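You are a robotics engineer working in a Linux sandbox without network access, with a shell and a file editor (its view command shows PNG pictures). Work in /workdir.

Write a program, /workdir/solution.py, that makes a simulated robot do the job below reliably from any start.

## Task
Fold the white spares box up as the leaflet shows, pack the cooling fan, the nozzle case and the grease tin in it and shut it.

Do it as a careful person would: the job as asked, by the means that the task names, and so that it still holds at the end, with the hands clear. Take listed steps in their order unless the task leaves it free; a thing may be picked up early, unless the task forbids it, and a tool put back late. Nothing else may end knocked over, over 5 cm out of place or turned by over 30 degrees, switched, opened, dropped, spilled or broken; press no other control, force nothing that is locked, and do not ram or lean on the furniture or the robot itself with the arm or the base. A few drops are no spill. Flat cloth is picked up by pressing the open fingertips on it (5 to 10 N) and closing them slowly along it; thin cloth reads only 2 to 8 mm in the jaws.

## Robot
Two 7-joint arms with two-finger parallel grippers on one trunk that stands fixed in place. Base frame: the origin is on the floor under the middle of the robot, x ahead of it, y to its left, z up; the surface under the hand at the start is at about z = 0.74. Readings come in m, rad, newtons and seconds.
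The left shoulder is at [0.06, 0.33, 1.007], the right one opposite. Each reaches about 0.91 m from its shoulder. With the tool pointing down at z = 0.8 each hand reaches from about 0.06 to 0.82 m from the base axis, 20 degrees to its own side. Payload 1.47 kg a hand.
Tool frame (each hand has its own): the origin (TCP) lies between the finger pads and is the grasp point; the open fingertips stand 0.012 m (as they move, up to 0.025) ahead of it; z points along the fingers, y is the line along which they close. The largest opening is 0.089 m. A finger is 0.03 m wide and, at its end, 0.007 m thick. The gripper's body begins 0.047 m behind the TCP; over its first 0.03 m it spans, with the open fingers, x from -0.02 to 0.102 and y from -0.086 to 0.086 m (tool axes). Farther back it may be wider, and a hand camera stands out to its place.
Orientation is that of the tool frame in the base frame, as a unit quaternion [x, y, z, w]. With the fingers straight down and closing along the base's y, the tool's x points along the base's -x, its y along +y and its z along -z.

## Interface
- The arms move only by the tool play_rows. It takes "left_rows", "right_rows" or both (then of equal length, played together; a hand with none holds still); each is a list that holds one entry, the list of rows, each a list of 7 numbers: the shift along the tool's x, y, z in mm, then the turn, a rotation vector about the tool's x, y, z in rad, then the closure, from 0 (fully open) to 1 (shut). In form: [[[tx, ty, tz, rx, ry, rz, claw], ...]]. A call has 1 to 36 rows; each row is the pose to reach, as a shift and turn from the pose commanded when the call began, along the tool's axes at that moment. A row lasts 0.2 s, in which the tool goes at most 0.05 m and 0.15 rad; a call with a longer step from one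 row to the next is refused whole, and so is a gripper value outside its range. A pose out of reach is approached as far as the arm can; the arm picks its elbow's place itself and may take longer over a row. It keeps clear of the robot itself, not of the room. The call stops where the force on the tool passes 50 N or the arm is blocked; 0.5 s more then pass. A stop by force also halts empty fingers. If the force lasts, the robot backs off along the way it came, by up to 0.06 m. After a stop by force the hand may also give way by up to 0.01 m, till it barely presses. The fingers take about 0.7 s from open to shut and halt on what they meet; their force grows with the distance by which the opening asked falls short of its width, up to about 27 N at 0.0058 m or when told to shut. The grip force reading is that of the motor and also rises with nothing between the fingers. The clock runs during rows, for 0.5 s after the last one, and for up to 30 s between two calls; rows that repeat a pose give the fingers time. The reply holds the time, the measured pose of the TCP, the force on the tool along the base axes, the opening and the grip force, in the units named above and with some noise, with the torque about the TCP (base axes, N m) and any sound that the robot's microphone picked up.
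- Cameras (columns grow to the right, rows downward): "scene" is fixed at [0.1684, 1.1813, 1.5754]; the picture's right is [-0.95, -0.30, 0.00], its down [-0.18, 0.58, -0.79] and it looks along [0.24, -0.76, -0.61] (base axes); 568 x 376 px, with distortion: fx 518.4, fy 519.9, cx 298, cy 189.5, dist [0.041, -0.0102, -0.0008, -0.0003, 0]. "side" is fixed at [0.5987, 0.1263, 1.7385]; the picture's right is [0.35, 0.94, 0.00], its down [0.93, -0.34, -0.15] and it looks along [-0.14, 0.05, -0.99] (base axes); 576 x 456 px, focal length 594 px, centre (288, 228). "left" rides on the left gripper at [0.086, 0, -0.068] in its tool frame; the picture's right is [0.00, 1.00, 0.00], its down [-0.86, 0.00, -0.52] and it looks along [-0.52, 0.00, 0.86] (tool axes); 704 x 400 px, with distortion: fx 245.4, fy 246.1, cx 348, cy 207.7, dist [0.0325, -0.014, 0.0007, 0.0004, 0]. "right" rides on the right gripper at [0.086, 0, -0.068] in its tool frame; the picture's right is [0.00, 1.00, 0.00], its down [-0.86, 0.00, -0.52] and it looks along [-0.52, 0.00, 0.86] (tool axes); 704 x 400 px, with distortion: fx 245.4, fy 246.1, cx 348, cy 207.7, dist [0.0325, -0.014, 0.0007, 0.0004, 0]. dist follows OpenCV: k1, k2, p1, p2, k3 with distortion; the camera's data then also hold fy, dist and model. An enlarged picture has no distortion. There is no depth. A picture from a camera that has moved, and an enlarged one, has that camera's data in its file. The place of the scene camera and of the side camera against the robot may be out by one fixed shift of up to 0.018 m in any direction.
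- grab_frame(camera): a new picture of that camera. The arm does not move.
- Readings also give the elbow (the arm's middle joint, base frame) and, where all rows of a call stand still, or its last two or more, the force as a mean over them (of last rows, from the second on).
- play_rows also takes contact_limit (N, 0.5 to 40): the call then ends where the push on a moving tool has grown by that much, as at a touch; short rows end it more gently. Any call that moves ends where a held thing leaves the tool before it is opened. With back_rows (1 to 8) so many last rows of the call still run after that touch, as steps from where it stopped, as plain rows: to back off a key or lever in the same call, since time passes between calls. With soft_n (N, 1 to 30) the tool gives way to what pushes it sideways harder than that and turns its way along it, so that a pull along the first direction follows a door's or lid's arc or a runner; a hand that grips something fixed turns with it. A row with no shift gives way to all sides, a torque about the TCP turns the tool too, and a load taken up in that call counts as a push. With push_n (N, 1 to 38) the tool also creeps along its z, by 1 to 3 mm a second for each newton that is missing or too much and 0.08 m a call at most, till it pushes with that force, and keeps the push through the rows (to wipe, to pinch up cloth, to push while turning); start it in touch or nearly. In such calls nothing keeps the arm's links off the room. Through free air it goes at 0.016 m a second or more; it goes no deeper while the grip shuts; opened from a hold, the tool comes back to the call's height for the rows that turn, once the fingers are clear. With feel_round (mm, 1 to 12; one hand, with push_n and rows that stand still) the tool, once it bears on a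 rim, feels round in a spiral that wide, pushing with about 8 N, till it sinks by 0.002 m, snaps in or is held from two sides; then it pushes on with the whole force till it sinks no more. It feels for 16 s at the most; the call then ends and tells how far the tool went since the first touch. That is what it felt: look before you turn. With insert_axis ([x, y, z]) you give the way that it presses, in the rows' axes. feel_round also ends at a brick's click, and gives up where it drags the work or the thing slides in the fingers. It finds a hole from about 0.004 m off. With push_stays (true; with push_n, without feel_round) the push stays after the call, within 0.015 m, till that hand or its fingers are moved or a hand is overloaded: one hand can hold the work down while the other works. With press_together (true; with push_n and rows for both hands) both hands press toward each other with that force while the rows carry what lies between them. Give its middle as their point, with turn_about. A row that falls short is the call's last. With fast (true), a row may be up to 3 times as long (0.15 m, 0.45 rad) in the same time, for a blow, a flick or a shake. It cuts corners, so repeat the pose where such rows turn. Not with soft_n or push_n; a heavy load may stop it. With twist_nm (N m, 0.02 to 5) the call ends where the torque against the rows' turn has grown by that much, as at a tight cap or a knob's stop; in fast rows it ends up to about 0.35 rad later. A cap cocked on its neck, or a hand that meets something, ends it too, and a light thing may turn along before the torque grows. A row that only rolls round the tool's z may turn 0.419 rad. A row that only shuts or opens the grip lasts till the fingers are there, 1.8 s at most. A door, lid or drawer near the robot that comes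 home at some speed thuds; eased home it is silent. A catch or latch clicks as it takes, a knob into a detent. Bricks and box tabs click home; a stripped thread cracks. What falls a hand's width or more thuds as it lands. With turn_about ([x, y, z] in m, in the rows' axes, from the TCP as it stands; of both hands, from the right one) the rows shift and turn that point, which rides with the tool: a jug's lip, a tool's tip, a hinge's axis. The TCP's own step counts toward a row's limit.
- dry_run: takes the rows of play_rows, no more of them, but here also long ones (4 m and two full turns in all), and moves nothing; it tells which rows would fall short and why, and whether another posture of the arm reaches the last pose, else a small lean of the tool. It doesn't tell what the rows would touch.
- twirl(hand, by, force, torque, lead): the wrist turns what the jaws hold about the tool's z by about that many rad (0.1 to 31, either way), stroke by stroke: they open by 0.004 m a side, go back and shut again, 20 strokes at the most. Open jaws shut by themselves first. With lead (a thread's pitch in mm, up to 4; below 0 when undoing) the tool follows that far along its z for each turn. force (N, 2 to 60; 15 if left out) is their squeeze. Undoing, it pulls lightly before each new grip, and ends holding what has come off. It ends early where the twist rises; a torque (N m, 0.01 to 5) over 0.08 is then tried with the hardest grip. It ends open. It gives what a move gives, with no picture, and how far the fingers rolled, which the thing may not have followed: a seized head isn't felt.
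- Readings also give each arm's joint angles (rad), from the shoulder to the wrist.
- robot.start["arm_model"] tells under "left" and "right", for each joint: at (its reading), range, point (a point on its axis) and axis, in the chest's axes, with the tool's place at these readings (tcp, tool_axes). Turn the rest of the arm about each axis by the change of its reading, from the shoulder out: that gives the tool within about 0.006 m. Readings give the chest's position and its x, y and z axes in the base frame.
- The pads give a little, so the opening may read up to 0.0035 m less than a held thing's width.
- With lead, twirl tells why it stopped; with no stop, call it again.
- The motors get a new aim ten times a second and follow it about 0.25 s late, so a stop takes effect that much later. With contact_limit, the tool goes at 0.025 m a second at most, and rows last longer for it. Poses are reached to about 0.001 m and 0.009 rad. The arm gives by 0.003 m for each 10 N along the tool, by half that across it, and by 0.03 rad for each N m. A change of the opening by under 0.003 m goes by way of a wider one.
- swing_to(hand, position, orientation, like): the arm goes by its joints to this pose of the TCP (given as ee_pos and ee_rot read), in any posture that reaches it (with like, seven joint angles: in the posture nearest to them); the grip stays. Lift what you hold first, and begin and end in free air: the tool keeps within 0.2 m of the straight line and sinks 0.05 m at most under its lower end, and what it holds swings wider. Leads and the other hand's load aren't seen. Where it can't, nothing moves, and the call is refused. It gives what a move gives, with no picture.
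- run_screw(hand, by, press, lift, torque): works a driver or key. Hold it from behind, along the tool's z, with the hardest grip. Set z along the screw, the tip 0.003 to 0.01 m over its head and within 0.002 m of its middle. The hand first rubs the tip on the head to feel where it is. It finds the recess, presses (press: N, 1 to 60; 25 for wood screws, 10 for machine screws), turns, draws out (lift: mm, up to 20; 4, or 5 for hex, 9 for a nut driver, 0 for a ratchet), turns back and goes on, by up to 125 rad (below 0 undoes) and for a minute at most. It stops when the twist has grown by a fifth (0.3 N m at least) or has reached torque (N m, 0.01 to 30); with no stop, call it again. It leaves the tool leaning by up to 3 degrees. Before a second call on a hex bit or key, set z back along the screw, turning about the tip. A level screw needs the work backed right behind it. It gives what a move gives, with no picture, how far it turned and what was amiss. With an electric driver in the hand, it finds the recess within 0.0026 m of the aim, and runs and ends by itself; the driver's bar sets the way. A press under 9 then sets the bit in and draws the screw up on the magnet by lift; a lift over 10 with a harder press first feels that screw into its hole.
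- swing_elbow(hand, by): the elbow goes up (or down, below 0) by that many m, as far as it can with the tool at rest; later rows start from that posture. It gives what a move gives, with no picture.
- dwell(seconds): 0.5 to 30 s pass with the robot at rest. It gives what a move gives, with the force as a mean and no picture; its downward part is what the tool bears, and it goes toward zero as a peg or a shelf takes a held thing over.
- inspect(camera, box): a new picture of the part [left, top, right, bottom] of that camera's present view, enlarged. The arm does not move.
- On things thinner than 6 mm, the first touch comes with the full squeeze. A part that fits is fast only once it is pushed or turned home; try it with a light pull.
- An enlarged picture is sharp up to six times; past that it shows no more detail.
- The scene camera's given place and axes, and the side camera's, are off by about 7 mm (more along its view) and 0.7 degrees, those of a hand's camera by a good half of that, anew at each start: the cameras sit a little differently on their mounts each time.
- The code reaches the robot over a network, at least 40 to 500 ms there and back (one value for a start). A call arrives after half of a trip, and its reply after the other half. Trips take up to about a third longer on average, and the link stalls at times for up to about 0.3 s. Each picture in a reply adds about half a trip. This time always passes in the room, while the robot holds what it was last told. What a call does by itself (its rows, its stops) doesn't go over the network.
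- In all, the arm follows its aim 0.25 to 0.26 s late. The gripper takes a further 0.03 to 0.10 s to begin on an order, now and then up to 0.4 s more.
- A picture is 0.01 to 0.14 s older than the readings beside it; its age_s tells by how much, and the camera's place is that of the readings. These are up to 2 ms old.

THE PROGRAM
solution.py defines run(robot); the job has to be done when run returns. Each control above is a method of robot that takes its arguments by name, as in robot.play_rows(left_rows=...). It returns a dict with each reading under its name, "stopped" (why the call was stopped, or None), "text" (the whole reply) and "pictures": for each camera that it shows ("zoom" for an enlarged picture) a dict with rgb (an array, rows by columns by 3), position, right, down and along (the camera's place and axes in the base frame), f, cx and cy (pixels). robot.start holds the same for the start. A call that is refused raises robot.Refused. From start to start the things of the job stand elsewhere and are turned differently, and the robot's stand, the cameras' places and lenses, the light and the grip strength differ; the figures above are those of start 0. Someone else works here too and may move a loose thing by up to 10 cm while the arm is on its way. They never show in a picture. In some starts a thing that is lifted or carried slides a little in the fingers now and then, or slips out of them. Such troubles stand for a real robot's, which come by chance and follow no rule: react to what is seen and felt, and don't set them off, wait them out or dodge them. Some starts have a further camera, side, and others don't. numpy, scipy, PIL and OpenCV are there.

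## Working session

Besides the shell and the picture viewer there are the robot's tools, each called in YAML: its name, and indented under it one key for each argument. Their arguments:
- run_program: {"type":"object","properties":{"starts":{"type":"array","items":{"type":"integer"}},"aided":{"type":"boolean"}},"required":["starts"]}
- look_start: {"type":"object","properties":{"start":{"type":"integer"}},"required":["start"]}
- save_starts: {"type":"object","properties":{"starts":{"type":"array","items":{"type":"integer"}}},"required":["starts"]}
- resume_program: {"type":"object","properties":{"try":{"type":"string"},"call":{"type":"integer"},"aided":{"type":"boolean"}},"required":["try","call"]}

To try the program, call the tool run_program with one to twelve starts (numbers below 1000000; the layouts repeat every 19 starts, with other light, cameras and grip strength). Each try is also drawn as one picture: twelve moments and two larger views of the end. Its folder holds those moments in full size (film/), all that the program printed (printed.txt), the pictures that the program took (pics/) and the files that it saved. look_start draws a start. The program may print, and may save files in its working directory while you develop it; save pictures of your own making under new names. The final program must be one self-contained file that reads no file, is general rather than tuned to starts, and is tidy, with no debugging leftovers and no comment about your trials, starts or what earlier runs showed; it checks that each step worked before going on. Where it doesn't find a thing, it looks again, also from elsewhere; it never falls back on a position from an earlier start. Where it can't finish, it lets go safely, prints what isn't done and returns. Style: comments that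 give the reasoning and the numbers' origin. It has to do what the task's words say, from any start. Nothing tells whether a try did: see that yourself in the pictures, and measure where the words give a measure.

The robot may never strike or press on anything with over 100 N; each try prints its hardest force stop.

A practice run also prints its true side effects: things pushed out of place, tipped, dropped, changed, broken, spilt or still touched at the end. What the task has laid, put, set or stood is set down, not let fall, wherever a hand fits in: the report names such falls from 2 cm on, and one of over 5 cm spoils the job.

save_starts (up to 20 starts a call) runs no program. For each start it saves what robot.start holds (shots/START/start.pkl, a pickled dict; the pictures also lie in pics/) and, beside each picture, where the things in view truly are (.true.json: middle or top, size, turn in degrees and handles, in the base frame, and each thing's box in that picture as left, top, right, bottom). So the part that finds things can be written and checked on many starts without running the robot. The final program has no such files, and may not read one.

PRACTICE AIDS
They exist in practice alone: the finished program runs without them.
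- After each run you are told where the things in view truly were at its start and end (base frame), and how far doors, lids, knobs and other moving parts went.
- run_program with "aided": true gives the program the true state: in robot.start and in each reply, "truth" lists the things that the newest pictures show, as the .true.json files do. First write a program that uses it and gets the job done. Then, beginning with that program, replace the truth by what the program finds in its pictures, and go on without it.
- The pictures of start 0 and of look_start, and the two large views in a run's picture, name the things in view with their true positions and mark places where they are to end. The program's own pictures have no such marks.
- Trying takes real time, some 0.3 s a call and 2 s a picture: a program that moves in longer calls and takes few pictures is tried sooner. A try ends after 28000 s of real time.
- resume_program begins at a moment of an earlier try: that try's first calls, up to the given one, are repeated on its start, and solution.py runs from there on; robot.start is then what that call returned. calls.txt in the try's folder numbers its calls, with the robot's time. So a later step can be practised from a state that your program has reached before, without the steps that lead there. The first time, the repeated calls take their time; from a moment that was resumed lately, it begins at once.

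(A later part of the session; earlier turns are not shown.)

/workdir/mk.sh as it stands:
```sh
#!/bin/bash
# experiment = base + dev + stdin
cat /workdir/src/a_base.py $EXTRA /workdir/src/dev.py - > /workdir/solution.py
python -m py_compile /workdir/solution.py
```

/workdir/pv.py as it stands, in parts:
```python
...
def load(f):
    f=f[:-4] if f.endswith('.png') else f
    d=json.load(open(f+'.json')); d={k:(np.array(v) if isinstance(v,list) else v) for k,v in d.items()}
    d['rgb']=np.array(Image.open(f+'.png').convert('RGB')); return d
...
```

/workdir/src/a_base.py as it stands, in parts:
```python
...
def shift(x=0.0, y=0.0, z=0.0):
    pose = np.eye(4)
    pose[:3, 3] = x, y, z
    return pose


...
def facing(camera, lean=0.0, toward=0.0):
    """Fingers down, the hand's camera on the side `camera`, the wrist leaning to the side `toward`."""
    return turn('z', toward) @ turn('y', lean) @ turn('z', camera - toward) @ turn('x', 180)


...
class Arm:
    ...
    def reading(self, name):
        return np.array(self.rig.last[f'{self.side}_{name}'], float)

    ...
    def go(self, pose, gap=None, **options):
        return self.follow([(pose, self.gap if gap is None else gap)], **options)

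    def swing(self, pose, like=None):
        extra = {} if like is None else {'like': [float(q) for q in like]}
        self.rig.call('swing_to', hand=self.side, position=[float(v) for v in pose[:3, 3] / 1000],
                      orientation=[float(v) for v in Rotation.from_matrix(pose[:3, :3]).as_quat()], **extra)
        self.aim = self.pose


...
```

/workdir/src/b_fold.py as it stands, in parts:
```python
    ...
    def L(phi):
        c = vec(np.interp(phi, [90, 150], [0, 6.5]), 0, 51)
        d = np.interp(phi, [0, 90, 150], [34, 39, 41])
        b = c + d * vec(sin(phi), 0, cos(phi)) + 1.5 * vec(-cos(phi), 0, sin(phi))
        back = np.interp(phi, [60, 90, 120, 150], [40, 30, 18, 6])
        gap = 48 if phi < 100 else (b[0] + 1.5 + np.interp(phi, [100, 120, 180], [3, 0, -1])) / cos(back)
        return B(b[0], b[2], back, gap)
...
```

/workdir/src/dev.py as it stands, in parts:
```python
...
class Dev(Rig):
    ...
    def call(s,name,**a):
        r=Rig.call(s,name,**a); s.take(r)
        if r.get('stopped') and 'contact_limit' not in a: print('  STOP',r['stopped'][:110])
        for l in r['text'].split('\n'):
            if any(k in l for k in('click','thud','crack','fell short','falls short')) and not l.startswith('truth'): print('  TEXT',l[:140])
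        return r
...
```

```bash
cd /workdir; cat src/b_fold.py; cat src/c_lid.py; cat src/dev.py
```

```text
def edge_of(width, angle):
    """The lower corner of a panel's free edge in the panel's frame, folded up by `angle`."""
    return vec(-width * cos(angle) - 1.5 * sin(angle), 0, 1.5 + width * sin(angle) - 1.5 * cos(angle))


def pad(side, back, roll=0.0, skew=0.0):
    return turn('z', side * skew) @ turn('y', -back) @ turn('x', -side * roll) @ facing(90 * side)


SHUT_TIP = np.array([(a, b * h, 25 - c) for a in (-15, 15) for b in (-1, 1) for h, c in ((6, 0), (12.5, 10), (12.5, 22))])


def touching(point, normal, att):
    """The pose in which the shut fingers touch a card's face, whose middle plane passes `point`."""
    reach = np.max(-(apply(att, SHUT_TIP) - apply(att, tip())) @ normal)
    return put(point + (1.5 + reach) * normal, att, tip())


def flick(g, arm, frame, width, side, name, top=45, force=9):
    finger = -side
    frame = frame @ shift(y=-15 * side)
    corner, other = tip(OPEN, finger, -15), tip(OPEN, finger, 15)
    att = pad(side, 5, -2, 3)
    inward = frame[:3, 0]
    def rep(tag):
        a = g.ang(name)
        print(tag, apply(inv(frame) @ arm.pose, corner)[[0, 2]], (frame[:3, :3].T @ arm.force)[[0, 2]], a, end=' | ')
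    arm.follow([(frame @ put((-width - 7, 0, 40), att, corner), OPEN), frame @ put((-width - 7, 0, 4), att, corner)], speed=120, rest=1)
    arm.go(arm.aim, loaded=True, rest=4, push=vec(0, 0, -5))
    z0 = apply(inv(frame) @ arm.pose, corner)[2]
    if z0 > 2.5:
        raise Trouble('landed on something %.1f' % z0)
    arm.go(shift(z=-1) @ arm.aim, loaded=True, rest=7, push=inward * force)
    rep('edge')
    slack = arm.force[2] * 0.3
    arm.go(shift(z=7 + slack) @ arm.aim, loaded=True, speed=15, rest=1, push=inward * force)
    rep('lift')
    high = apply(inv(frame) @ arm.pose, corner)[2] - z0
    roll = np.degrees(np.arcsin(np.clip((high + 0.5) / 30, 0.1, 0.3)))
    c = apply(inv(frame) @ arm.aim, corner)
    arm.follow([frame @ put(c, pad(side, 5, roll - 2, 3), corner), frame @ put(c + [0, 0, 1], pad(side, 8, roll, 1), corner),
                frame @ put(c + [0, 0, 2], pad(side, 12, roll, -1), corner)], loaded=True, push=inward * force)
    rep('roll')
    base = arm.aim
    a0 = np.degrees(np.arcsin(8 / width))
    way = [shift(*frame[:3, :3] @ (edge_of(width, a) - edge_of(width, a0))) @ base for a in np.linspace(a0, top, 9)[1:]]
    arm.follow(way, loaded=True)
    rep('up'); print()
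    return arm.force @ inward < -1.5


def arc(frame, width, side, start, end, depth=9, narrow=30):
    way = []
    for a in np.linspace(start, end, int(abs(end - start) / 8) + 2):
        back = np.interp(a, [110, 150], [12, -3])
        m = max(a, 78)
        gap = np.interp(a, [60, 110], [OPEN, narrow])
        point = edge_of(width, a) - depth * vec(-cos(m), 0, sin(m))
        way.append((frame @ put(point, pad(side, back), tip(gap, -side)), gap))
    return way


def fold_panel(g, arm, place, width, side, name, end, wait, force=9):
    for k in range(3):
        F = g.box() @ place
        P = F @ put((-width - 7, 0, 90 if k == 0 else 45), pad(side, 5, -2, 3), tip(OPEN, -side))
        if k == 0: arm.swing(P)
        else: arm.go(P, OPEN)
        if flick(g, arm, F, width, side, name, force=force): break
    else:
        raise Trouble('no lift')
    F = g.box() @ place
    arm.aim = shift(*F[:3, 0] * 5) @ arm.pose
    arm.follow(arc(F, width, side, 58, end), loaded=True, speed=50, rest=1)
    if wait: g.call('dwell', seconds=wait)
    g.angles('held'); print(F[:3, :3].T @ arm.force)
    arm.follow([p for p, _ in arc(F, width, side, end, 75, narrow=30)][1:-2] + [F @ put((-25, 0, 100), pad(side, 5), tip(arm.gap, -side))], speed=80, loaded=True, rest=1)
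    g.angles('off')


def ear_way(box, sx, sy, stand, end, att, start=-35):
    """sx, sy: the corner; stand: the side's angle."""
    up, inward, out = vec(sx * cos(stand), 0, sin(stand)), vec(-sx * sin(stand), 0, cos(stand)), vec(0, sy, 0)
    root = vec(sx * 91.5, sy * 78.5, 1.5)
    return [box @ touching(root + 9 * up + 36 * (out * cos(e) + inward * sin(e)), out * sin(e) - inward * cos(e), att)
            for e in np.linspace(start, end, 16)]


def nudge(g, arm, sx, y, to=97):
    box = g.box(); att = facing(-90)
    P = lambda a: box @ touching(vec(sx * (91.5 + 35 * cos(a)), y, 1.5 + 35 * sin(a)), vec(sx * sin(a), 0, -cos(a)), att)
    arm.follow([shift(z=65) @ P(60), P(60)], speed=120)
    arm.follow([P(80), P(to)], speed=40, rest=2, loaded=True); g.angles('nudge'); print(box[:3, :3].T @ arm.force)
    arm.follow([P(70), shift(z=65) @ P(65)], speed=60, loaded=True)


def fold_ear(g, arm, sx, sy, end=145, wait=0, start=-35):
    way = ear_way(g.box(), sx, sy, 86, end, facing(90 * sy), start)
    arm.follow([(shift(z=85) @ way[0], 0)]); arm.go(way[0], 0, speed=100)
    arm.follow(way, loaded=True, speed=80, rest=10)
    if wait: g.call('dwell', seconds=wait)
    g.angles('ear'); print(g.box()[:3, :3].T @ arm.force)
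    arm.follow(way[-2:-9:-2] + [shift(z=85) @ way[-9]], speed=100)


def roll_over(g, arm):
    s = -1
    place = shift(0, -81.5, 0) @ turn('z', 90)
    def rep(tag):
        a = [round(g.ang(n)) for n in ('front wall', 'wall top', 'inner wall', 'left front ear', 'right front ear', 'left side', 'right side')]
        print(tag, apply(inv(F) @ arm.pose, tip())[[0, 2]], 'F', (F[:3, :3].T @ arm.force)[[0, 2]], 'w%.1f' % arm.width, 'g', arm.reading('grip_force'), a, 'phi', sum(a[:3]) - 90)
    for k in range(3):
        F = g.box() @ place
        arm.go(F @ put((-110, 0, 90 if k == 0 else 60), pad(s, 5, -2, 3), tip(OPEN, -s)), OPEN)
        if flick(g, arm, F, 103.5, s, 'front wall', top=35, force=7): break
    else:
        raise Trouble('no lift')
    F = g.box() @ place
    arm.aim = shift(*F[:3, 0] * 3) @ arm.pose
    way = [F @ put(edge_of(100, a) - 11 * vec(-cos(max(a, 78)), 0, sin(max(a, 78))), pad(s, 12), tip(OPEN, -s)) for a in np.linspace(45, 100, 8)]
    for phi, gap in ((30, 70), (45, 55), (55, 45)):
        way.append((F @ put(vec(2 + 40 * sin(phi) - 1.5 * cos(phi), 0, 53 + 40 * cos(phi) + 1.5 * sin(phi)), pad(s, 12), tip(gap, -s)), gap))
    arm.follow(way, loaded=True, speed=60, rest=5); rep('A')
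    arm.follow([F @ put((0, 0, 118), pad(s, 12), tip(45, -s))], speed=80, rest=1); rep('off')
    tuck_in(g, arm)


def tuck_in(g, arm):
    s = -1
    F = g.box() @ shift(0, -81.5, 0) @ turn('z', 90)
    def rep(tag):
        a = [round(g.ang(n)) for n in ('front wall', 'wall top', 'inner wall', 'left front ear', 'right front ear', 'left side', 'right side')]
        print(tag, apply(inv(F) @ arm.pose, tip(arm.width, s))[[0, 2]], 'F', (F[:3, :3].T @ arm.force)[[0, 2]], 'w%.1f' % arm.width, 'g', arm.reading('grip_force'), a, 'phi', sum(a[:3]) - 90)
    B = lambda x, z, back, gap: (F @ put((x, 0, z), pad(s, back), tip(gap, s)), gap)
    arm.follow([B(-85, 125, 20, 48), B(-75, 80, 40, 48)], speed=100); rep('behind')
    arm.follow([B(-45, 72, 40, 48), B(-14, 82, 40, 48)], speed=60, loaded=True); rep('B0')
    def L(phi):
        c = vec(np.interp(phi, [90, 150], [0, 6.5]), 0, 51)
        d = np.interp(phi, [0, 90, 150], [34, 39, 41])
        b = c + d * vec(sin(phi), 0, cos(phi)) + 1.5 * vec(-cos(phi), 0, sin(phi))
        back = np.interp(phi, [60, 90, 120, 150], [40, 30, 18, 6])
        gap = 48 if phi < 100 else (b[0] + 1.5 + np.interp(phi, [100, 120, 180], [3, 0, -1])) / cos(back)
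        return B(b[0], b[2], back, gap)
    arm.follow([L(30), L(60), L(80), L(95)], speed=50, loaded=True); rep('L')
    arm.follow([L(110), L(125), L(140), L(153)], speed=40, loaded=True, rest=2); rep('L')
    for x, z, back in ((30, 11, 3), (33, 7, 0), (35, 3, 0)):
        arm.follow([B(x, z, back, x + 2.5)], speed=20, loaded=True, rest=1); rep('D')
        if np.linalg.norm(arm.force) > 20: raise Trouble('jam')
    for gap in (28, 22, 16, 10, 0):
        arm.follow([B(max(gap, 9.5) - 1.5, 4.5, 0, max(gap, 9.5))[:1] + (gap,)], speed=20, loaded=True, rest=2); rep('C')
    arm.go(arm.aim, 25, loaded=True, rest=4); rep('open')


def unhold(arm):
    arm.go(shift(z=35) @ arm.pose, speed=50); arm.go(shift(0, 60 * arm.sign, 130) @ arm.pose)


def seat(g, arm):
    F = g.box() @ shift(0, -78.2, 0)
    att = facing(0)
    arm.follow([shift(z=65) @ arm.pose], speed=80)
    arm.follow([(F @ put((0, 0, 75), pad(-1, 0) , tip()) , 0)][:0] + [(F @ turn('z', 90) @ put((0, 0, 72), pad(-1, 0), tip()), 0)], rest=3)
    arm.go(F @ turn('z', 90) @ put((0, 0, 57), pad(-1, 0), tip()), 0, speed=40, rest=1)
    for n in (8, 16, 25):
        arm.go(arm.aim, loaded=True, rest=6, push=vec(0, 0, -n)); g.angles('seat %d' % n); print(arm.force, apply(inv(F) @ arm.pose, tip()))
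        print([l[:200] for l in g.last['text'].split('\n') if not l.startswith(('truth', 'left_', 'right_', 'chest'))][:6])
    arm.go(shift(z=40) @ arm.pose, speed=60, rest=1); g.angles('off')

def lid_rep(g, box, tag):
    L, R = g.left, g.right
    b = g.box()
    print(tag, 'L', apply(inv(box) @ L.pose, tip(L.width, 1))[1:], (box[:3, :3].T @ L.force)[1:], 'R', apply(inv(box) @ R.pose, tip(0, 0, -15))[1:], (box[:3, :3].T @ R.force)[1:],
          [round(g.ang(n)) for n in ('back wall', 'lid', 'lid flap', 'left back ear')], (inv(box) @ b)[:2, 3], g.T['']['tilt'])


def back_up(g):
    L, R = g.left, g.right
    rep = lambda tag: lid_rep(g, box, tag)
    hold(R, g.box(), 0, 25, 25)
    box = g.box()
    def grip(rise, flap, gap=0, along=14):
        radius = 202.5 - 1.5 * min(1, rise / 20)
        lean = 90 - flap - rise
        point = vec(0, 81.5 + radius * cos(rise) + along * sin(lean), 1.5 + radius * sin(rise) + along * cos(lean))
        return (box @ put(point, facing(0, lean, 90), tip(gap)), gap)
    L.follow([grip(0, 78, 45, 70), grip(0, 78, 45)], speed=100)
    L.follow([grip(0, 78)], rest=4, loaded=True)
    L.follow([grip(a, 78 - a * 0.3) for a in range(10, 56, 9)], speed=80, loaded=True, rest=5); rep('up')
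    L.follow([grip(40, 66), grip(28, 66)], speed=80, loaded=True)
    L.follow([grip(28, 66, 50), grip(28, 66, 50, 75)], speed=80, loaded=True); rep('free')
    P = lambda y, z, lean: (box @ put((0, y, z), facing(0, lean, 90), tip()), 0)
    L.follow([P(330, 160, 20), P(330, 30, 45), P(255, 28, 45)], speed=120); rep('under')
    L.follow([P(81.5 + 180 * cos(a), 1.5 + 180 * sin(a), np.interp(a, [40, 80], [45, 35])) for a in range(20, 101, 10)], speed=100, loaded=True); rep('upright')
    if g.ang('back wall') < 70: raise Trouble('low')
    g.call('dwell', seconds=20)
    L.follow([P(81.5 + 180 * cos(a), 1.5 + 180 * sin(a), 40) for a in range(90, 34, -11)], speed=100, loaded=True); rep('back')
    R.go(shift(z=35) @ R.pose, speed=50); R.go(shift(0, -60, 90) @ R.pose)


def pack(g):
    R = g.right
    for name, at, w, extra in (('nozzle case', (-40, 0), 46, 0), ('cooling fan', (40, -28), 50, 0), ('grease tin', (40, 33), 45, 0)):
        t = g.T[name]; c = np.array(t['centre']) * 1000
        period = 180 if name == 'nozzle case' else 90
        yaw = (t['yaw'] + 90 + period / 2) % period - period / 2 - 90
        P = lambda z, gap: (put((c[0], c[1], 740 + z), facing(yaw), tip(w)), gap)
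        R.swing(P(110, 0)[0]); R.follow([P(60, w + 22), P(5, w + 22)], speed=100)
        R.follow([P(5, 0)], loaded=True, rest=3)
        R.follow([P(95, 0)], speed=120, rest=3); print(name, R.width, R.force)
        box = g.box()
        Q = lambda z, gap: (box @ put((*at, z), facing(-90), tip(w)), gap)
        R.follow([Q(95, 0), Q(14, 0)], speed=120)
        R.follow([Q(5, 0)], speed=20, contact_limit=3); print(apply(inv(box) @ R.pose, tip(w)), R.force)
        R.go(R.pose, w + 9, rest=3); R.go(shift(z=90) @ R.pose, speed=100)


def close_lid(g):
    L, R = g.left, g.right
    rep = lambda tag: lid_rep(g, box, tag)
    box = g.box()
    G = lambda y, z, lean=20: (box @ put((0, y, z), facing(-90, lean, -90), tip(0, 0, -15)), 0)
    R.follow([G(-120, 110, 30), G(-100, 44, 30), G(-83.5, 44, 30)], speed=100)
    B = lambda y, z, lean: (box @ put((0, y, z), facing(0, lean, 90), tip(OPEN, 1)), OPEN)
    L.follow([B(81.5 + 180 * cos(a), 1.5 + 180 * sin(a), np.interp(a, [40, 90], [55, 40])) for a in range(35, 101, 13)], speed=100); rep('upright')
    def on_lid(gape, r=86):
        lean = np.interp(gape, [24, 75], [27, 40])
        return B(81.5 - r * cos(gape) + 3 * sin(gape), 51 + r * sin(gape) + 3 * cos(gape), lean)
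    L.follow([on_lid(75, 125), on_lid(70)], speed=80, loaded=True); rep('slid')
    L.follow([on_lid(a) for a in (60, 50, 40)], speed=60, loaded=True); rep('40')
    L.follow([on_lid(a) for a in (32, 24)], speed=40, loaded=True); rep('24')
    def on_flap(gape, bend, at=28):
        e = bend - gape
        return G(81.5 - 153 * cos(gape) - at * cos(e) - 1.5 * sin(e), 51 + 153 * sin(gape) - at * sin(e) + 1.5 * cos(e))
    R.follow([G(-105, 50, 30), G(-110, 112), on_flap(24, 50), on_flap(24, 66)], speed=80); rep('touch')
    R.follow([on_flap(24, 85), on_flap(24, 100)], speed=30, loaded=True); rep('100')
    R.follow([on_flap(23, 118)], speed=30, loaded=True); rep('118')
    R.follow([on_flap(18, 118)], speed=30, loaded=True); rep('down')
    R.follow([on_flap(13.5, 116)], speed=30, loaded=True); rep('down')
    g.pic('right')
    y, z = apply(inv(box) @ L.aim, tip(OPEN, 1))[1:]
    L.follow([B(y, 51 + 80 * np.tan(np.radians(9)) + 2, 24)], speed=30, loaded=True); rep('B down')
    R.follow([G(-100, 62), G(-100, 105)], speed=60); rep('R out')
    L.follow([shift(0, 20, 80) @ L.pose], speed=60); rep('L off')
    R.follow([G(-40, 105, 0), G(-40, 56, 0)], speed=40); rep('R down')
    R.go(R.aim, rest=5, loaded=True, push=vec(0, 0, -6), push_stays=True); rep('R press')
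    g.call('dwell', seconds=30); rep('held')
    R.follow([shift(z=60) @ R.pose], speed=30); rep('R off')
    g.call('dwell', seconds=10); rep('rest')
    g.pic('right'); g.pic('left')

# ---- development aids ----
np.set_printoptions(precision=1,suppress=True,linewidth=200)
class Dev(Rig):
    def __init__(s,robot):
        s.T={}; Rig.__init__(s,robot); s.take(robot.start)
    def take(s,r):
        for t in r.get('truth',[]) or []: s.T[t['name'].replace('white spares box','').strip()]=t
    def call(s,name,**a):
        r=Rig.call(s,name,**a); s.take(r)
        if r.get('stopped') and 'contact_limit' not in a: print('  STOP',r['stopped'][:110])
        for l in r['text'].split('\n'):
            if any(k in l for k in('click','thud','crack','fell short','falls short')) and not l.startswith('truth'): print('  TEXT',l[:140])
        return r
    def box(s):
        t=s.T['']; return shift(t['centre'][0]*1000,t['centre'][1]*1000,740)@turn('z',t['yaw'])
    def ang(s,n): return s.T.get(n,{}).get('now',-99)
    def angles(s,tag=''):
        print(tag,'t=%.0f'%s.last['clock'],{''.join(w[0] for w in k.split()):round(t['now']) for k,t in s.T.items() if 'now' in t and abs(t['now'])>0.6},[round(v*1000) for v in s.T['']['centre']],s.T['']['yaw'],s.T['']['tilt'],end=' ')
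    def see(s):
        for c in('scene','side'):
            try: s.call('grab_frame',camera=c)
            except s.robot.Refused: pass
    def pic(s,cam,at=None,half=100):
        if at is None: return s.call('grab_frame',camera=cam)
        c=s.robot.start.get('pictures',{}).get(cam) or s.call('grab_frame',camera=cam)['pictures'][cam]
        d=apply(s.box(),at)/1000-c['position']; z=d@c['along']; u=c['cx']+c['f']*(d@c['right'])/z; v=c['cy']+c['f']*(d@c['down'])/z; k=c['f']*half/1000/z
        H,W=c['rgb'].shape[:2]
        return s.call('inspect',camera=cam,box=[int(max(0,u-k*W/H)),int(max(0,v-k)),int(min(W,u+k*W/H)),int(min(H,v+k))])
    def show(s,arm,frame,q,tag='',*names):
        print(tag,apply(inv(frame)@arm.pose,q),'F',frame[:3,:3].T@arm.force,[s.ang(n) for n in names],'w%.1f'%arm.width,s.T['']['centre'][:2],s.T['']['yaw'])
def hold(arm,box,x,y,force=30,gap=0,brace=(0,0,0)):
    att=facing(0,30,90*arm.sign); q=tip(gap)
    arm.swing(box@put((x,y,120),att,q))
    arm.go(box@put((x,y,9),att,q),gap,rest=2)
    arm.go(arm.aim,rest=6,loaded=True,push=vec(0,0,-force),push_stays=True)
    brace_(arm,force,brace)
def brace_(arm,force,brace):
    for k in range(2):
        d=(arm.force-brace)*[1,1,0]
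        if np.linalg.norm(d)<1.5: break
        arm.go(shift(*d*0.7)@arm.aim,speed=20,rest=3,loaded=True,push=vec(0,0,-force),push_stays=True)
        print('   brace',d,arm.force)
```

```bash
cd /workdir; cat pv.py; cat t3.py; python t3.py; ls runs | tail -50
```

```text
import json,numpy as np,cv2
from PIL import Image
def load(f):
    f=f[:-4] if f.endswith('.png') else f
    d=json.load(open(f+'.json')); d={k:(np.array(v) if isinstance(v,list) else v) for k,v in d.items()}
    d['rgb']=np.array(Image.open(f+'.png').convert('RGB')); return d
def proj(c,P):
    P=np.asarray(P,float)-c['position']; z=P@c['along']; x=P@c['right']/z; y=P@c['down']/z
    if 'dist' in c:
        k1,k2,p1,p2,k3=c['dist']; r2=x*x+y*y; g=1+k1*r2+k2*r2*r2+k3*r2**3
        x,y=x*g+2*p1*x*y+p2*(r2+2*x*x),y*g+p1*(r2+2*y*y)+2*p2*x*y
    return np.stack([c['cx']+c['f']*x,c['cy']+c.get('fy',c['f'])*y],-1)
import json,glob,pickle,numpy as np
np.set_printoptions(precision=0,suppress=True,linewidth=200)
for s in range(19):
    T={}
    for f in glob.glob(f'shots/{s}/pics/*.true.json'):
        for t in json.load(open(f))['things']: T[t['name']]=t
    b=T['white spares box']; a=np.radians(b['yaw']);R=np.array([[np.cos(a),np.sin(a)],[-np.sin(a),np.cos(a)]])
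    tb=lambda p:R@(np.array(p[:2])-b['centre'][:2])*1000
    o=[tb(T[n]['centre']) for n in('cooling fan','nozzle case','grease tin')]
    l=T.get('leaflet'); e=''
    if l:
        c=np.radians(l['yaw']);u=np.array([np.cos(c),np.sin(c)]);v=np.array([-u[1],u[0]])
        if v[0]>0:v=-v
        P=[tb(np.array(l['centre'][:2])+v*l['size'][1]/2+k*u*.21) for k in(-1,1)]
        e=(l['centre'][:2],l['yaw'],*P)
    print(s,b['centre'][:2],b['yaw'],*o,'|',*e)
0 [0.535, 0.269] 14.0 [-137. -232.] [-201. -326.] [ -32. -343.] |
1 [0.416, 0.174] -18.0 [ 241. -170.] [  75. -284.] [  -9. -359.] |
2 [0.405, 0.212] 21.0 [-233. -158.] [ -24. -362.] [-169. -237.] | [0.695, 0.239] -100.0 [306. 151.] [  90. -209.]
3 [0.534, 0.033] 8.0 [   6. -252.] [-155. -189.] [ 173. -164.] |
4 [0.469, 0.116] 38.0 [-199. -122.] [-144. -258.] [   8. -265.] |
5 [0.569, -0.021] -1.0 [-179. -212.] [ 126. -237.] [-107. -266.] |
6 [0.409, 0.208] 7.0 [-174. -291.] [ -48. -258.] [ 110. -342.] |
7 [0.358, 0.106] -19.0 [  59. -264.] [ 197. -249.] [ 252. -133.] |
8 [0.446, -0.035] 3.0 [-102. -236.] [ -11. -257.] [ 172. -274.] |
9 [0.387, 0.178] -4.0 [ -32. -324.] [  82. -295.] [ 151. -210.] | [0.737, 0.184] -86.0 [224. 225.] [ 282. -191.]
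10 [0.481, 0.195] -12.0 [ -66. -248.] [ 183. -274.] [  77. -276.] |
11 [0.421, 0.008] 1.0 [  24. -226.] [-111. -227.] [ 196. -169.] | [0.703, 0.144] -89.0 [188. 341.] [188. -79.]
12 [0.482, 0.215] 0.0 [-196. -386.] [-170. -304.] [  45. -343.] |
13 [0.37, 0.273] -36.0 [ 115. -315.] [ 348. -208.] [ 200. -198.] | [0.742, 0.233] -95.0 [134. 317.] [350. -43.]
14 [0.462, 0.122] -5.0 [-169. -207.] [  63. -274.] [ -79. -285.] | [0.737, 0.273] -99.0 [179. 391.] [150. -28.]
15 [0.355, 0.133] -4.0 [ -29. -297.] [ 165. -226.] [239. -86.] | [0.671, 0.297] -82.0 [166. 371.] [253. -40.]
16 [0.371, 0.209] 17.0 [-177. -333.] [ -36. -324.] [-189. -205.] | [0.695, 0.274] -76.0 [243. 182.] [ 221. -237.]
17 [0.4, 0.061] 17.0 [ -60. -310.] [  73. -255.] [-143. -155.] |
18 [0.49, 0.075] 5.0 [ -63. -246.] [ 237. -141.] [ 163. -183.] | [0.886, 0.295] -96.0 [359. 409.] [279.  -3.]
002_start2
003_start2
004_start2
005_start2
006_start14
007_start14
008_start14
009_start14
010_start14
011_start14
012_start14
013_start14
014_start14
015_start14
016_start14
017_start14
018_start14
019_start14
020_start14
021_start14
022_start14
023_start11
024_start11
025_start11
026_start11
027_start11
028_start11
029_start11
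030_start11
031_start11
032_start11
033_start11
034_start11
035_start11
036_start11
037_start11
038_start11
039_start11
040_start11
041_start11
042_start11
043_start11
044_start11
```

View /workdir/start0/pics/000_scene.png

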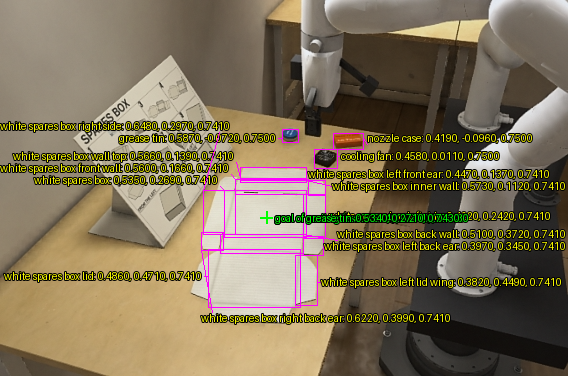

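```bash
cd /workdir; ls shots/0 shots/0/pics; for s in $(seq 0 18); do echo -n "$s: "; ls shots/$s/pics/*.png | xargs -n1 basename | tr '\n' ' '; echo; done; cat mont.py; python - <<'E'
import json
print(json.dumps(json.load(open('shots/11/pics/000_scene.true.json')))[:5000])
E
```

```text
shots/0:
pics
start.pkl

shots/0/pics:
000_left.json
000_left.png
000_left.true.json
000_right.json
000_right.png
000_right.true.json
000_scene.json
000_scene.png
000_scene.true.json
000_side.json
000_side.png
000_side.true.json
0: 000_left.png 000_right.png 000_scene.png 000_side.png 
1: 000_left.png 000_right.png 000_scene.png 000_side.png 
2: 000_left.png 000_right.png 000_scene.png 000_side.png 
3: 000_left.png 000_right.png 000_scene.png 000_side.png 
4: 000_left.png 000_right.png 000_scene.png 000_side.png 
5: 000_left.png 000_right.png 000_scene.png 000_side.png 
6: 000_left.png 000_right.png 000_scene.png 000_side.png 
7: 000_left.png 000_right.png 000_scene.png 000_side.png 
8: 000_left.png 000_right.png 000_scene.png 000_side.png 
9: 000_left.png 000_right.png 000_scene.png 000_side.png 
10: 000_left.png 000_right.png 000_scene.png 000_side.png 
11: 000_left.png 000_right.png 000_scene.png 000_side.png 
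12: 000_left.png 000_right.png 000_scene.png 000_side.png 
13: 000_left.png 000_right.png 000_scene.png 000_side.png 
14: 000_left.png 000_right.png 000_scene.png 000_side.png 
15: 000_left.png 000_right.png 000_scene.png 000_side.png 
16: 000_left.png 000_right.png 000_scene.png 000_side.png 
17: 000_left.png 000_right.png 000_scene.png 000_side.png 
18: 000_left.png 000_right.png 000_scene.png 000_side.png 
import sys
from PIL import Image, ImageDraw
# usage: mont.py out cols scale files...
out,cols,sc=sys.argv[1],int(sys.argv[2]),float(sys.argv[3]); fs=sys.argv[4:]
ims=[Image.open(f).convert('RGB') for f in fs]
w=int(max(i.width for i in ims)*sc);h=int(max(i.height for i in ims)*sc)
W=Image.new('RGB',(w*cols,h*((len(ims)+cols-1)//cols)))
for k,(im,f) in enumerate(zip(ims,fs)):
    im=im.resize((int(im.width*sc),int(im.height*sc)),Image.LANCZOS); ImageDraw.Draw(im).text((3,3),f.split('/')[-1][:-4],fill=(255,0,0))
    W.paste(im,((k%cols)*w,(k//cols)*h))
W.save(out)
{"time_s": 0.0, "things": [{"name": "white spares box", "centre": [0.421, 0.008, 0.741], "size": [0.183, 0.163, 0.003], "yaw": 1.0, "tilt": 0, "foot_top_z": [0.74, 0.743], "box": [272, 150, 386, 234]}, {"name": "cooling fan", "centre": [0.449, -0.218, 0.75], "size": [0.05, 0.05, 0.02], "yaw": 128.0, "tilt": 0, "foot_top_z": [0.74, 0.76], "box": [352, 111, 376, 132]}, {"name": "white spares box inside", "top": [0.421, 0.01, 0.743], "size": [0.156, 0.126], "yaw": 1.0}, {"name": "nozzle case", "centre": [0.314, -0.221, 0.75], "size": [0.078, 0.046, 0.02], "yaw": -115.0, "tilt": 0, "foot_top_z": [0.74, 0.76], "box": [398, 125, 438, 155]}, {"name": "grease tin", "centre": [0.62, -0.158, 0.75], "size": [0.045, 0.045, 0.02], "yaw": -40.0, "tilt": 0, "foot_top_z": [0.74, 0.76]}, {"name": "white spares box back wall",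 "centre": [0.42, 0.114, 0.741], "moves": "turns", "axis": [1.0, 0.01, 0.0], "pivot": [0.421, 0.09, 0.741], "now": -0.0, "shut_open": [90.0, 0.0], "box": [259, 198, 353, 252]}, {"name": "white spares box right side", "centre": [0.538, 0.009, 0.741], "moves": "turns", "axis": [0.01, -1.0, 0.0], "pivot": [0.513, 0.009, 0.741], "now": 0.0, "shut_open": [90.0, 0.0], "box": [253, 144, 310, 197]}, {"name": "white spares box right back ear", "centre": [0.536, 0.115, 0.741], "handles": [[0.532, 0.136, 0.741]], "moves": "turns", "axis": [1.0, 0.01, 0.0], "pivot": [0.537, 0.087, 0.741], "now": 0.0, "shut_open": [90.0, 0.0], "box": [243, 188, 272, 215]}, {"name": "white spares box lid", "centre": [0.419, 0.215, 0.741], "moves": "turns", "axis": [1.0, 0.01, 0.0], "pivot": [0.42, 0.139, 0.741], "now": 0.0, "shut_open": [90.0, 0.0], "box": [214, 214, 340, 318]}, {"name": "white spares box front wall", "centre": [0.423, -0.098, 0.741], "moves": "turns", "axis": [-1.0, -0.01, 0.0], "pivot": [0.422, -0.074, 0.741], "now": -0.0, "shut_open": [90.0, 0.0], "box": [310, 137, 395, 180]}, {"name": "white spares box left side", "centre": [0.305, 0.007, 0.741], "moves": "turns", "axis": [-0.01, 1.0, 0.0], "pivot": [0.33, 0.007, 0.741], "now": 0.0, "shut_open": [90.0, 0.0], "box": [354, 180, 407, 243]}, {"name": "white spares box left back ear", "centre": [0.304, 0.113, 0.741], "handles": [[0.314, 0.134, 0.741]], "moves": "turns", "axis": [1.0, 0.01, 0.0], "pivot": [0.304, 0.085, 0.741], "now": 0.0, "shut_open": [90.0, 0.0], "box": [343, 232, 377, 262]}, {"name": "leaflet", "centre": [0.703, 0.144, 0.873], "size": [0.42, 0.193, 0.265], "yaw": -89.0, "tilt": 0, "foot_top_z": [0.74, 1.005], "box": [24, 10, 272, 275]}, {"name": "white spares box right lid wing", "centre": [0.525, 0.219, 0.741], "handles":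 [[0.539, 0.231, 0.741]], "moves": "turns", "axis": [0.01, -1.0, 0.0], "pivot": [0.506, 0.216, 0.741], "now": 0.0, "shut_open": [90.0, 0.0], "box": [205, 216, 259, 270]}, {"name": "white spares box right front ear", "centre": [0.539, -0.098, 0.741], "handles": [[0.534, -0.121, 0.741]], "moves": "turns", "axis": [-1.0, -0.01, 0.0], "pivot": [0.539, -0.069, 0.741], "now": -0.0, "shut_open": [90.0, 0.0], "box": [292, 131, 320, 151]}, {"name": "white spares box wall top", "centre": [0.423, -0.126, 0.741], "moves": "turns", "axis": [-1.0, -0.01, 0.0], "pivot": [0.423, -0.123, 0.741], "now": -0.0, "shut_open": [90.0, 0.0], "box": [321, 137, 394, 165]}]}
```

```bash
cd /workdir; python mont.py v/a.png 3 0.62 shots/{0,1,7,13,16,5}/pics/000_left.png shots/{0,1,7,13,16,5}/pics/000_right.png; ls runs/044_start11 runs/044_start11/pics; python - <<'E'
import glob,json
from PIL import Image
for f in glob.glob('runs/*/pics/*zoom*.png')[:3]: print(f,Image.open(f).size,open(f[:-4]+'.json').read()[:500])
for s in range(19):
    T={t['name']:t for f in glob.glob(f'shots/{s}/pics/*.true.json') for t in json.load(open(f))['things']}
    c=json.load(open(f'shots/{s}/pics/000_scene.json'))
    print(s,T['white spares box']['foot_top_z'],c['position'],c['f'])
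E
```

```text
runs/044_start11:
calls.txt
film
film.png
pics
printed.txt
solution.py

runs/044_start11/pics:
174_scene.json
174_scene.png
175_side.json
175_side.png
214_scene.json
214_scene.png
215_side.json
215_side.png
252_right.json
252_right.png
262_right.json
262_right.png
263_left.json
263_left.png
runs/012_start14/pics/038_zoom.png (568, 377) {"position": [0.365, 0.8988, 1.3482], "right": [-0.9881, -0.154, 0.0], "down": [-0.0872, 0.5596, -0.8241], "along": [0.1269, -0.8143, -0.5664], "f": 1800.0, "cx": 60.0, "cy": 86.1, "age_s": 0.05}
runs/012_start14/pics/013_zoom.png (568, 377) {"position": [0.365, 0.8988, 1.3482], "right": [-0.9881, -0.154, 0.0], "down": [-0.0872, 0.5596, -0.8241], "along": [0.1269, -0.8143, -0.5664], "f": 1800.0, "cx": 60.0, "cy": 86.1, "age_s": 0.037}
runs/013_start14/pics/014_zoom.png (568, 377) {"position": [0.365, 0.8988, 1.3482], "right": [-0.9881, -0.154, 0.0], "down": [-0.0872, 0.5596, -0.8241], "along": [0.1269, -0.8143, -0.5664], "f": 1800.0, "cx": 60.0, "cy": 86.1, "age_s": 0.024}
0 [0.74, 0.743] [0.1684, 1.1813, 1.5754] 518.4
1 [0.74, 0.743] [-0.0087, 0.7742, 1.4608] 518.4
2 [0.74, 0.743] [-0.2267, -0.2309, 1.4886] 518.4
3 [0.74, 0.743] [0.1804, -0.3086, 1.5732] 518.4
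4 [0.74, 0.743] [0.8578, -0.205, 1.599] 429.0
5 [0.74, 0.743] [0.8798, 0.47, 1.5226] 352.2
6 [0.74, 0.743] [-0.1933, -0.214, 1.4707] 518.4
7 [0.74, 0.743] [-0.2513, -0.2921, 1.3461] 518.4
8 [0.74, 0.743] [0.1744, -0.6167, 1.5094] 518.4
9 [0.74, 0.743] [0.0866, -0.5869, 1.8437] 518.4
10 [0.74, 0.743] [0.2493, 0.9162, 1.3631] 433.2
11 [0.74, 0.743] [0.1803, 0.5807, 1.4352] 451.2
12 [0.74, 0.743] [0.1862, 0.8636, 1.4731] 408.9
13 [0.74, 0.743] [0.192, 0.9778, 1.3464] 442.8
14 [0.74, 0.743] [0.365, 0.8988, 1.3482] 448.7
15 [0.74, 0.743] [0.4031, -0.6125, 1.3523] 518.4
16 [0.74, 0.743] [-0.0266, 0.8026, 1.4391] 416.2
17 [0.74, 0.743] [0.1834, 0.6874, 1.4266] 369.3
18 [0.74, 0.743] [0.8435, -0.3772, 1.5714] 471.7
```

View /workdir/v/a.png

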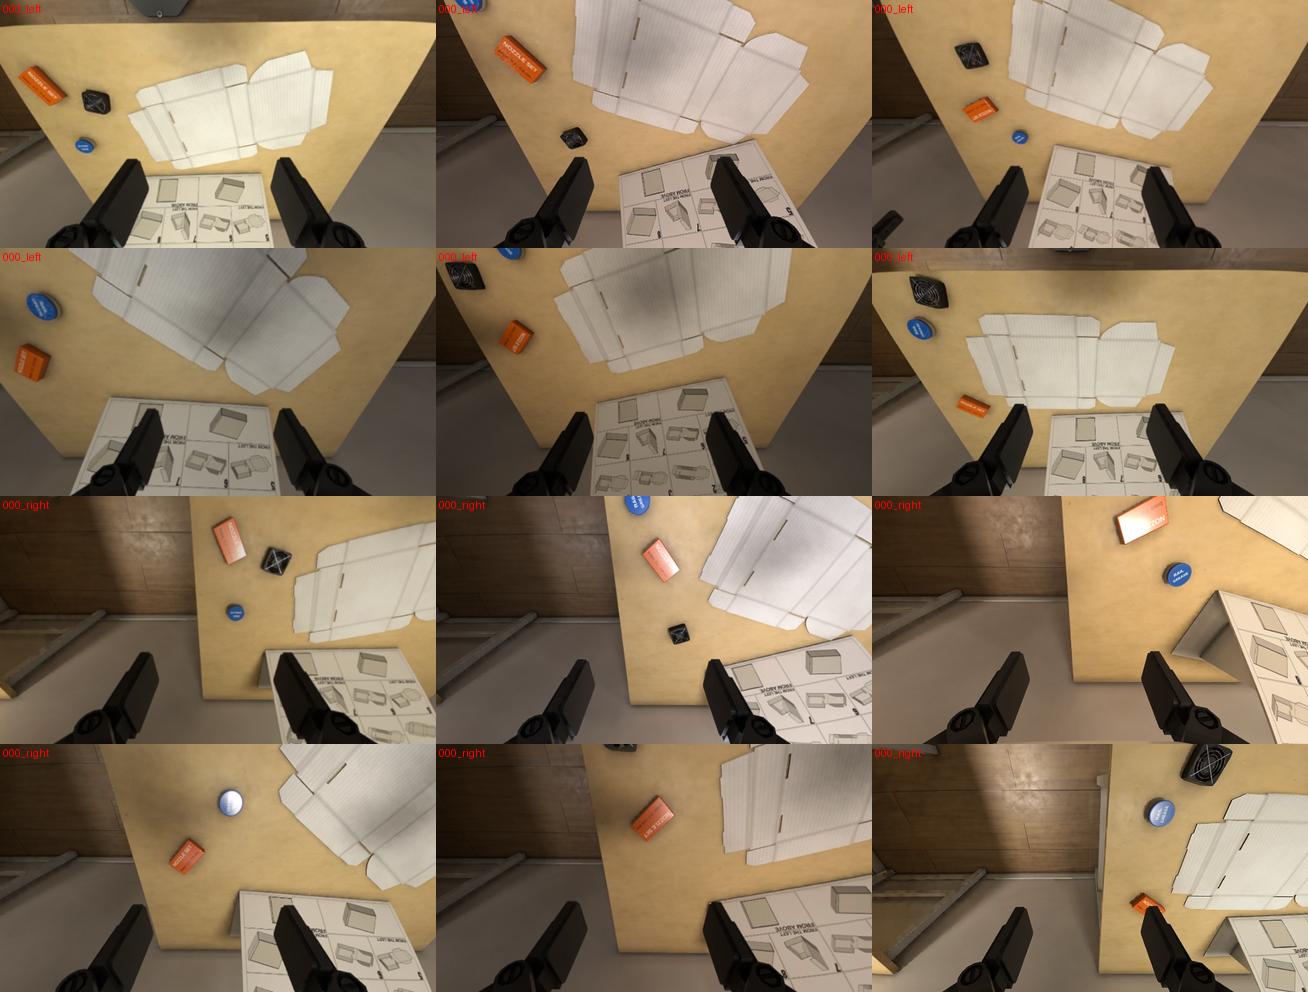

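```bash
cd /workdir; ./mk.sh <<'E'
def run(robot):
    import json
    g=Dev(robot); L,R=g.left,g.right
    J=lambda a: a.reading('joint angles')
    V=lambda x,y,c,z=1090: shift(x,y,z)@facing(c)
    for a in (L,R):
        p=a.pose; p[2,3]=1090; p[0,3]=min(p[0,3],420); a.go(p)
    R.swing(V(300,-420,-90))
    for v in ((330,200,180),(450,330,90),(500,200,0)):
        L.swing(V(*v)); g.call('dwell',seconds=0.5); g.call('grab_frame',camera='left'); print('L',v,np.round(J(L)*100).astype(int),L.reading('elbow')*1000,g.last['clock'])
    L.swing(V(300,480,90))
    for v in ((330,-50,180),(450,-150,-90),(500,0,0)):
        R.swing(V(*v)); g.call('dwell',seconds=0.5); g.call('grab_frame',camera='right'); print('R',v,np.round(J(R)*100).astype(int),R.reading('elbow')*1000,g.last['clock'])
    json.dump(g.T,open('truth.json','w'))
E
```

```text
(no output)
```

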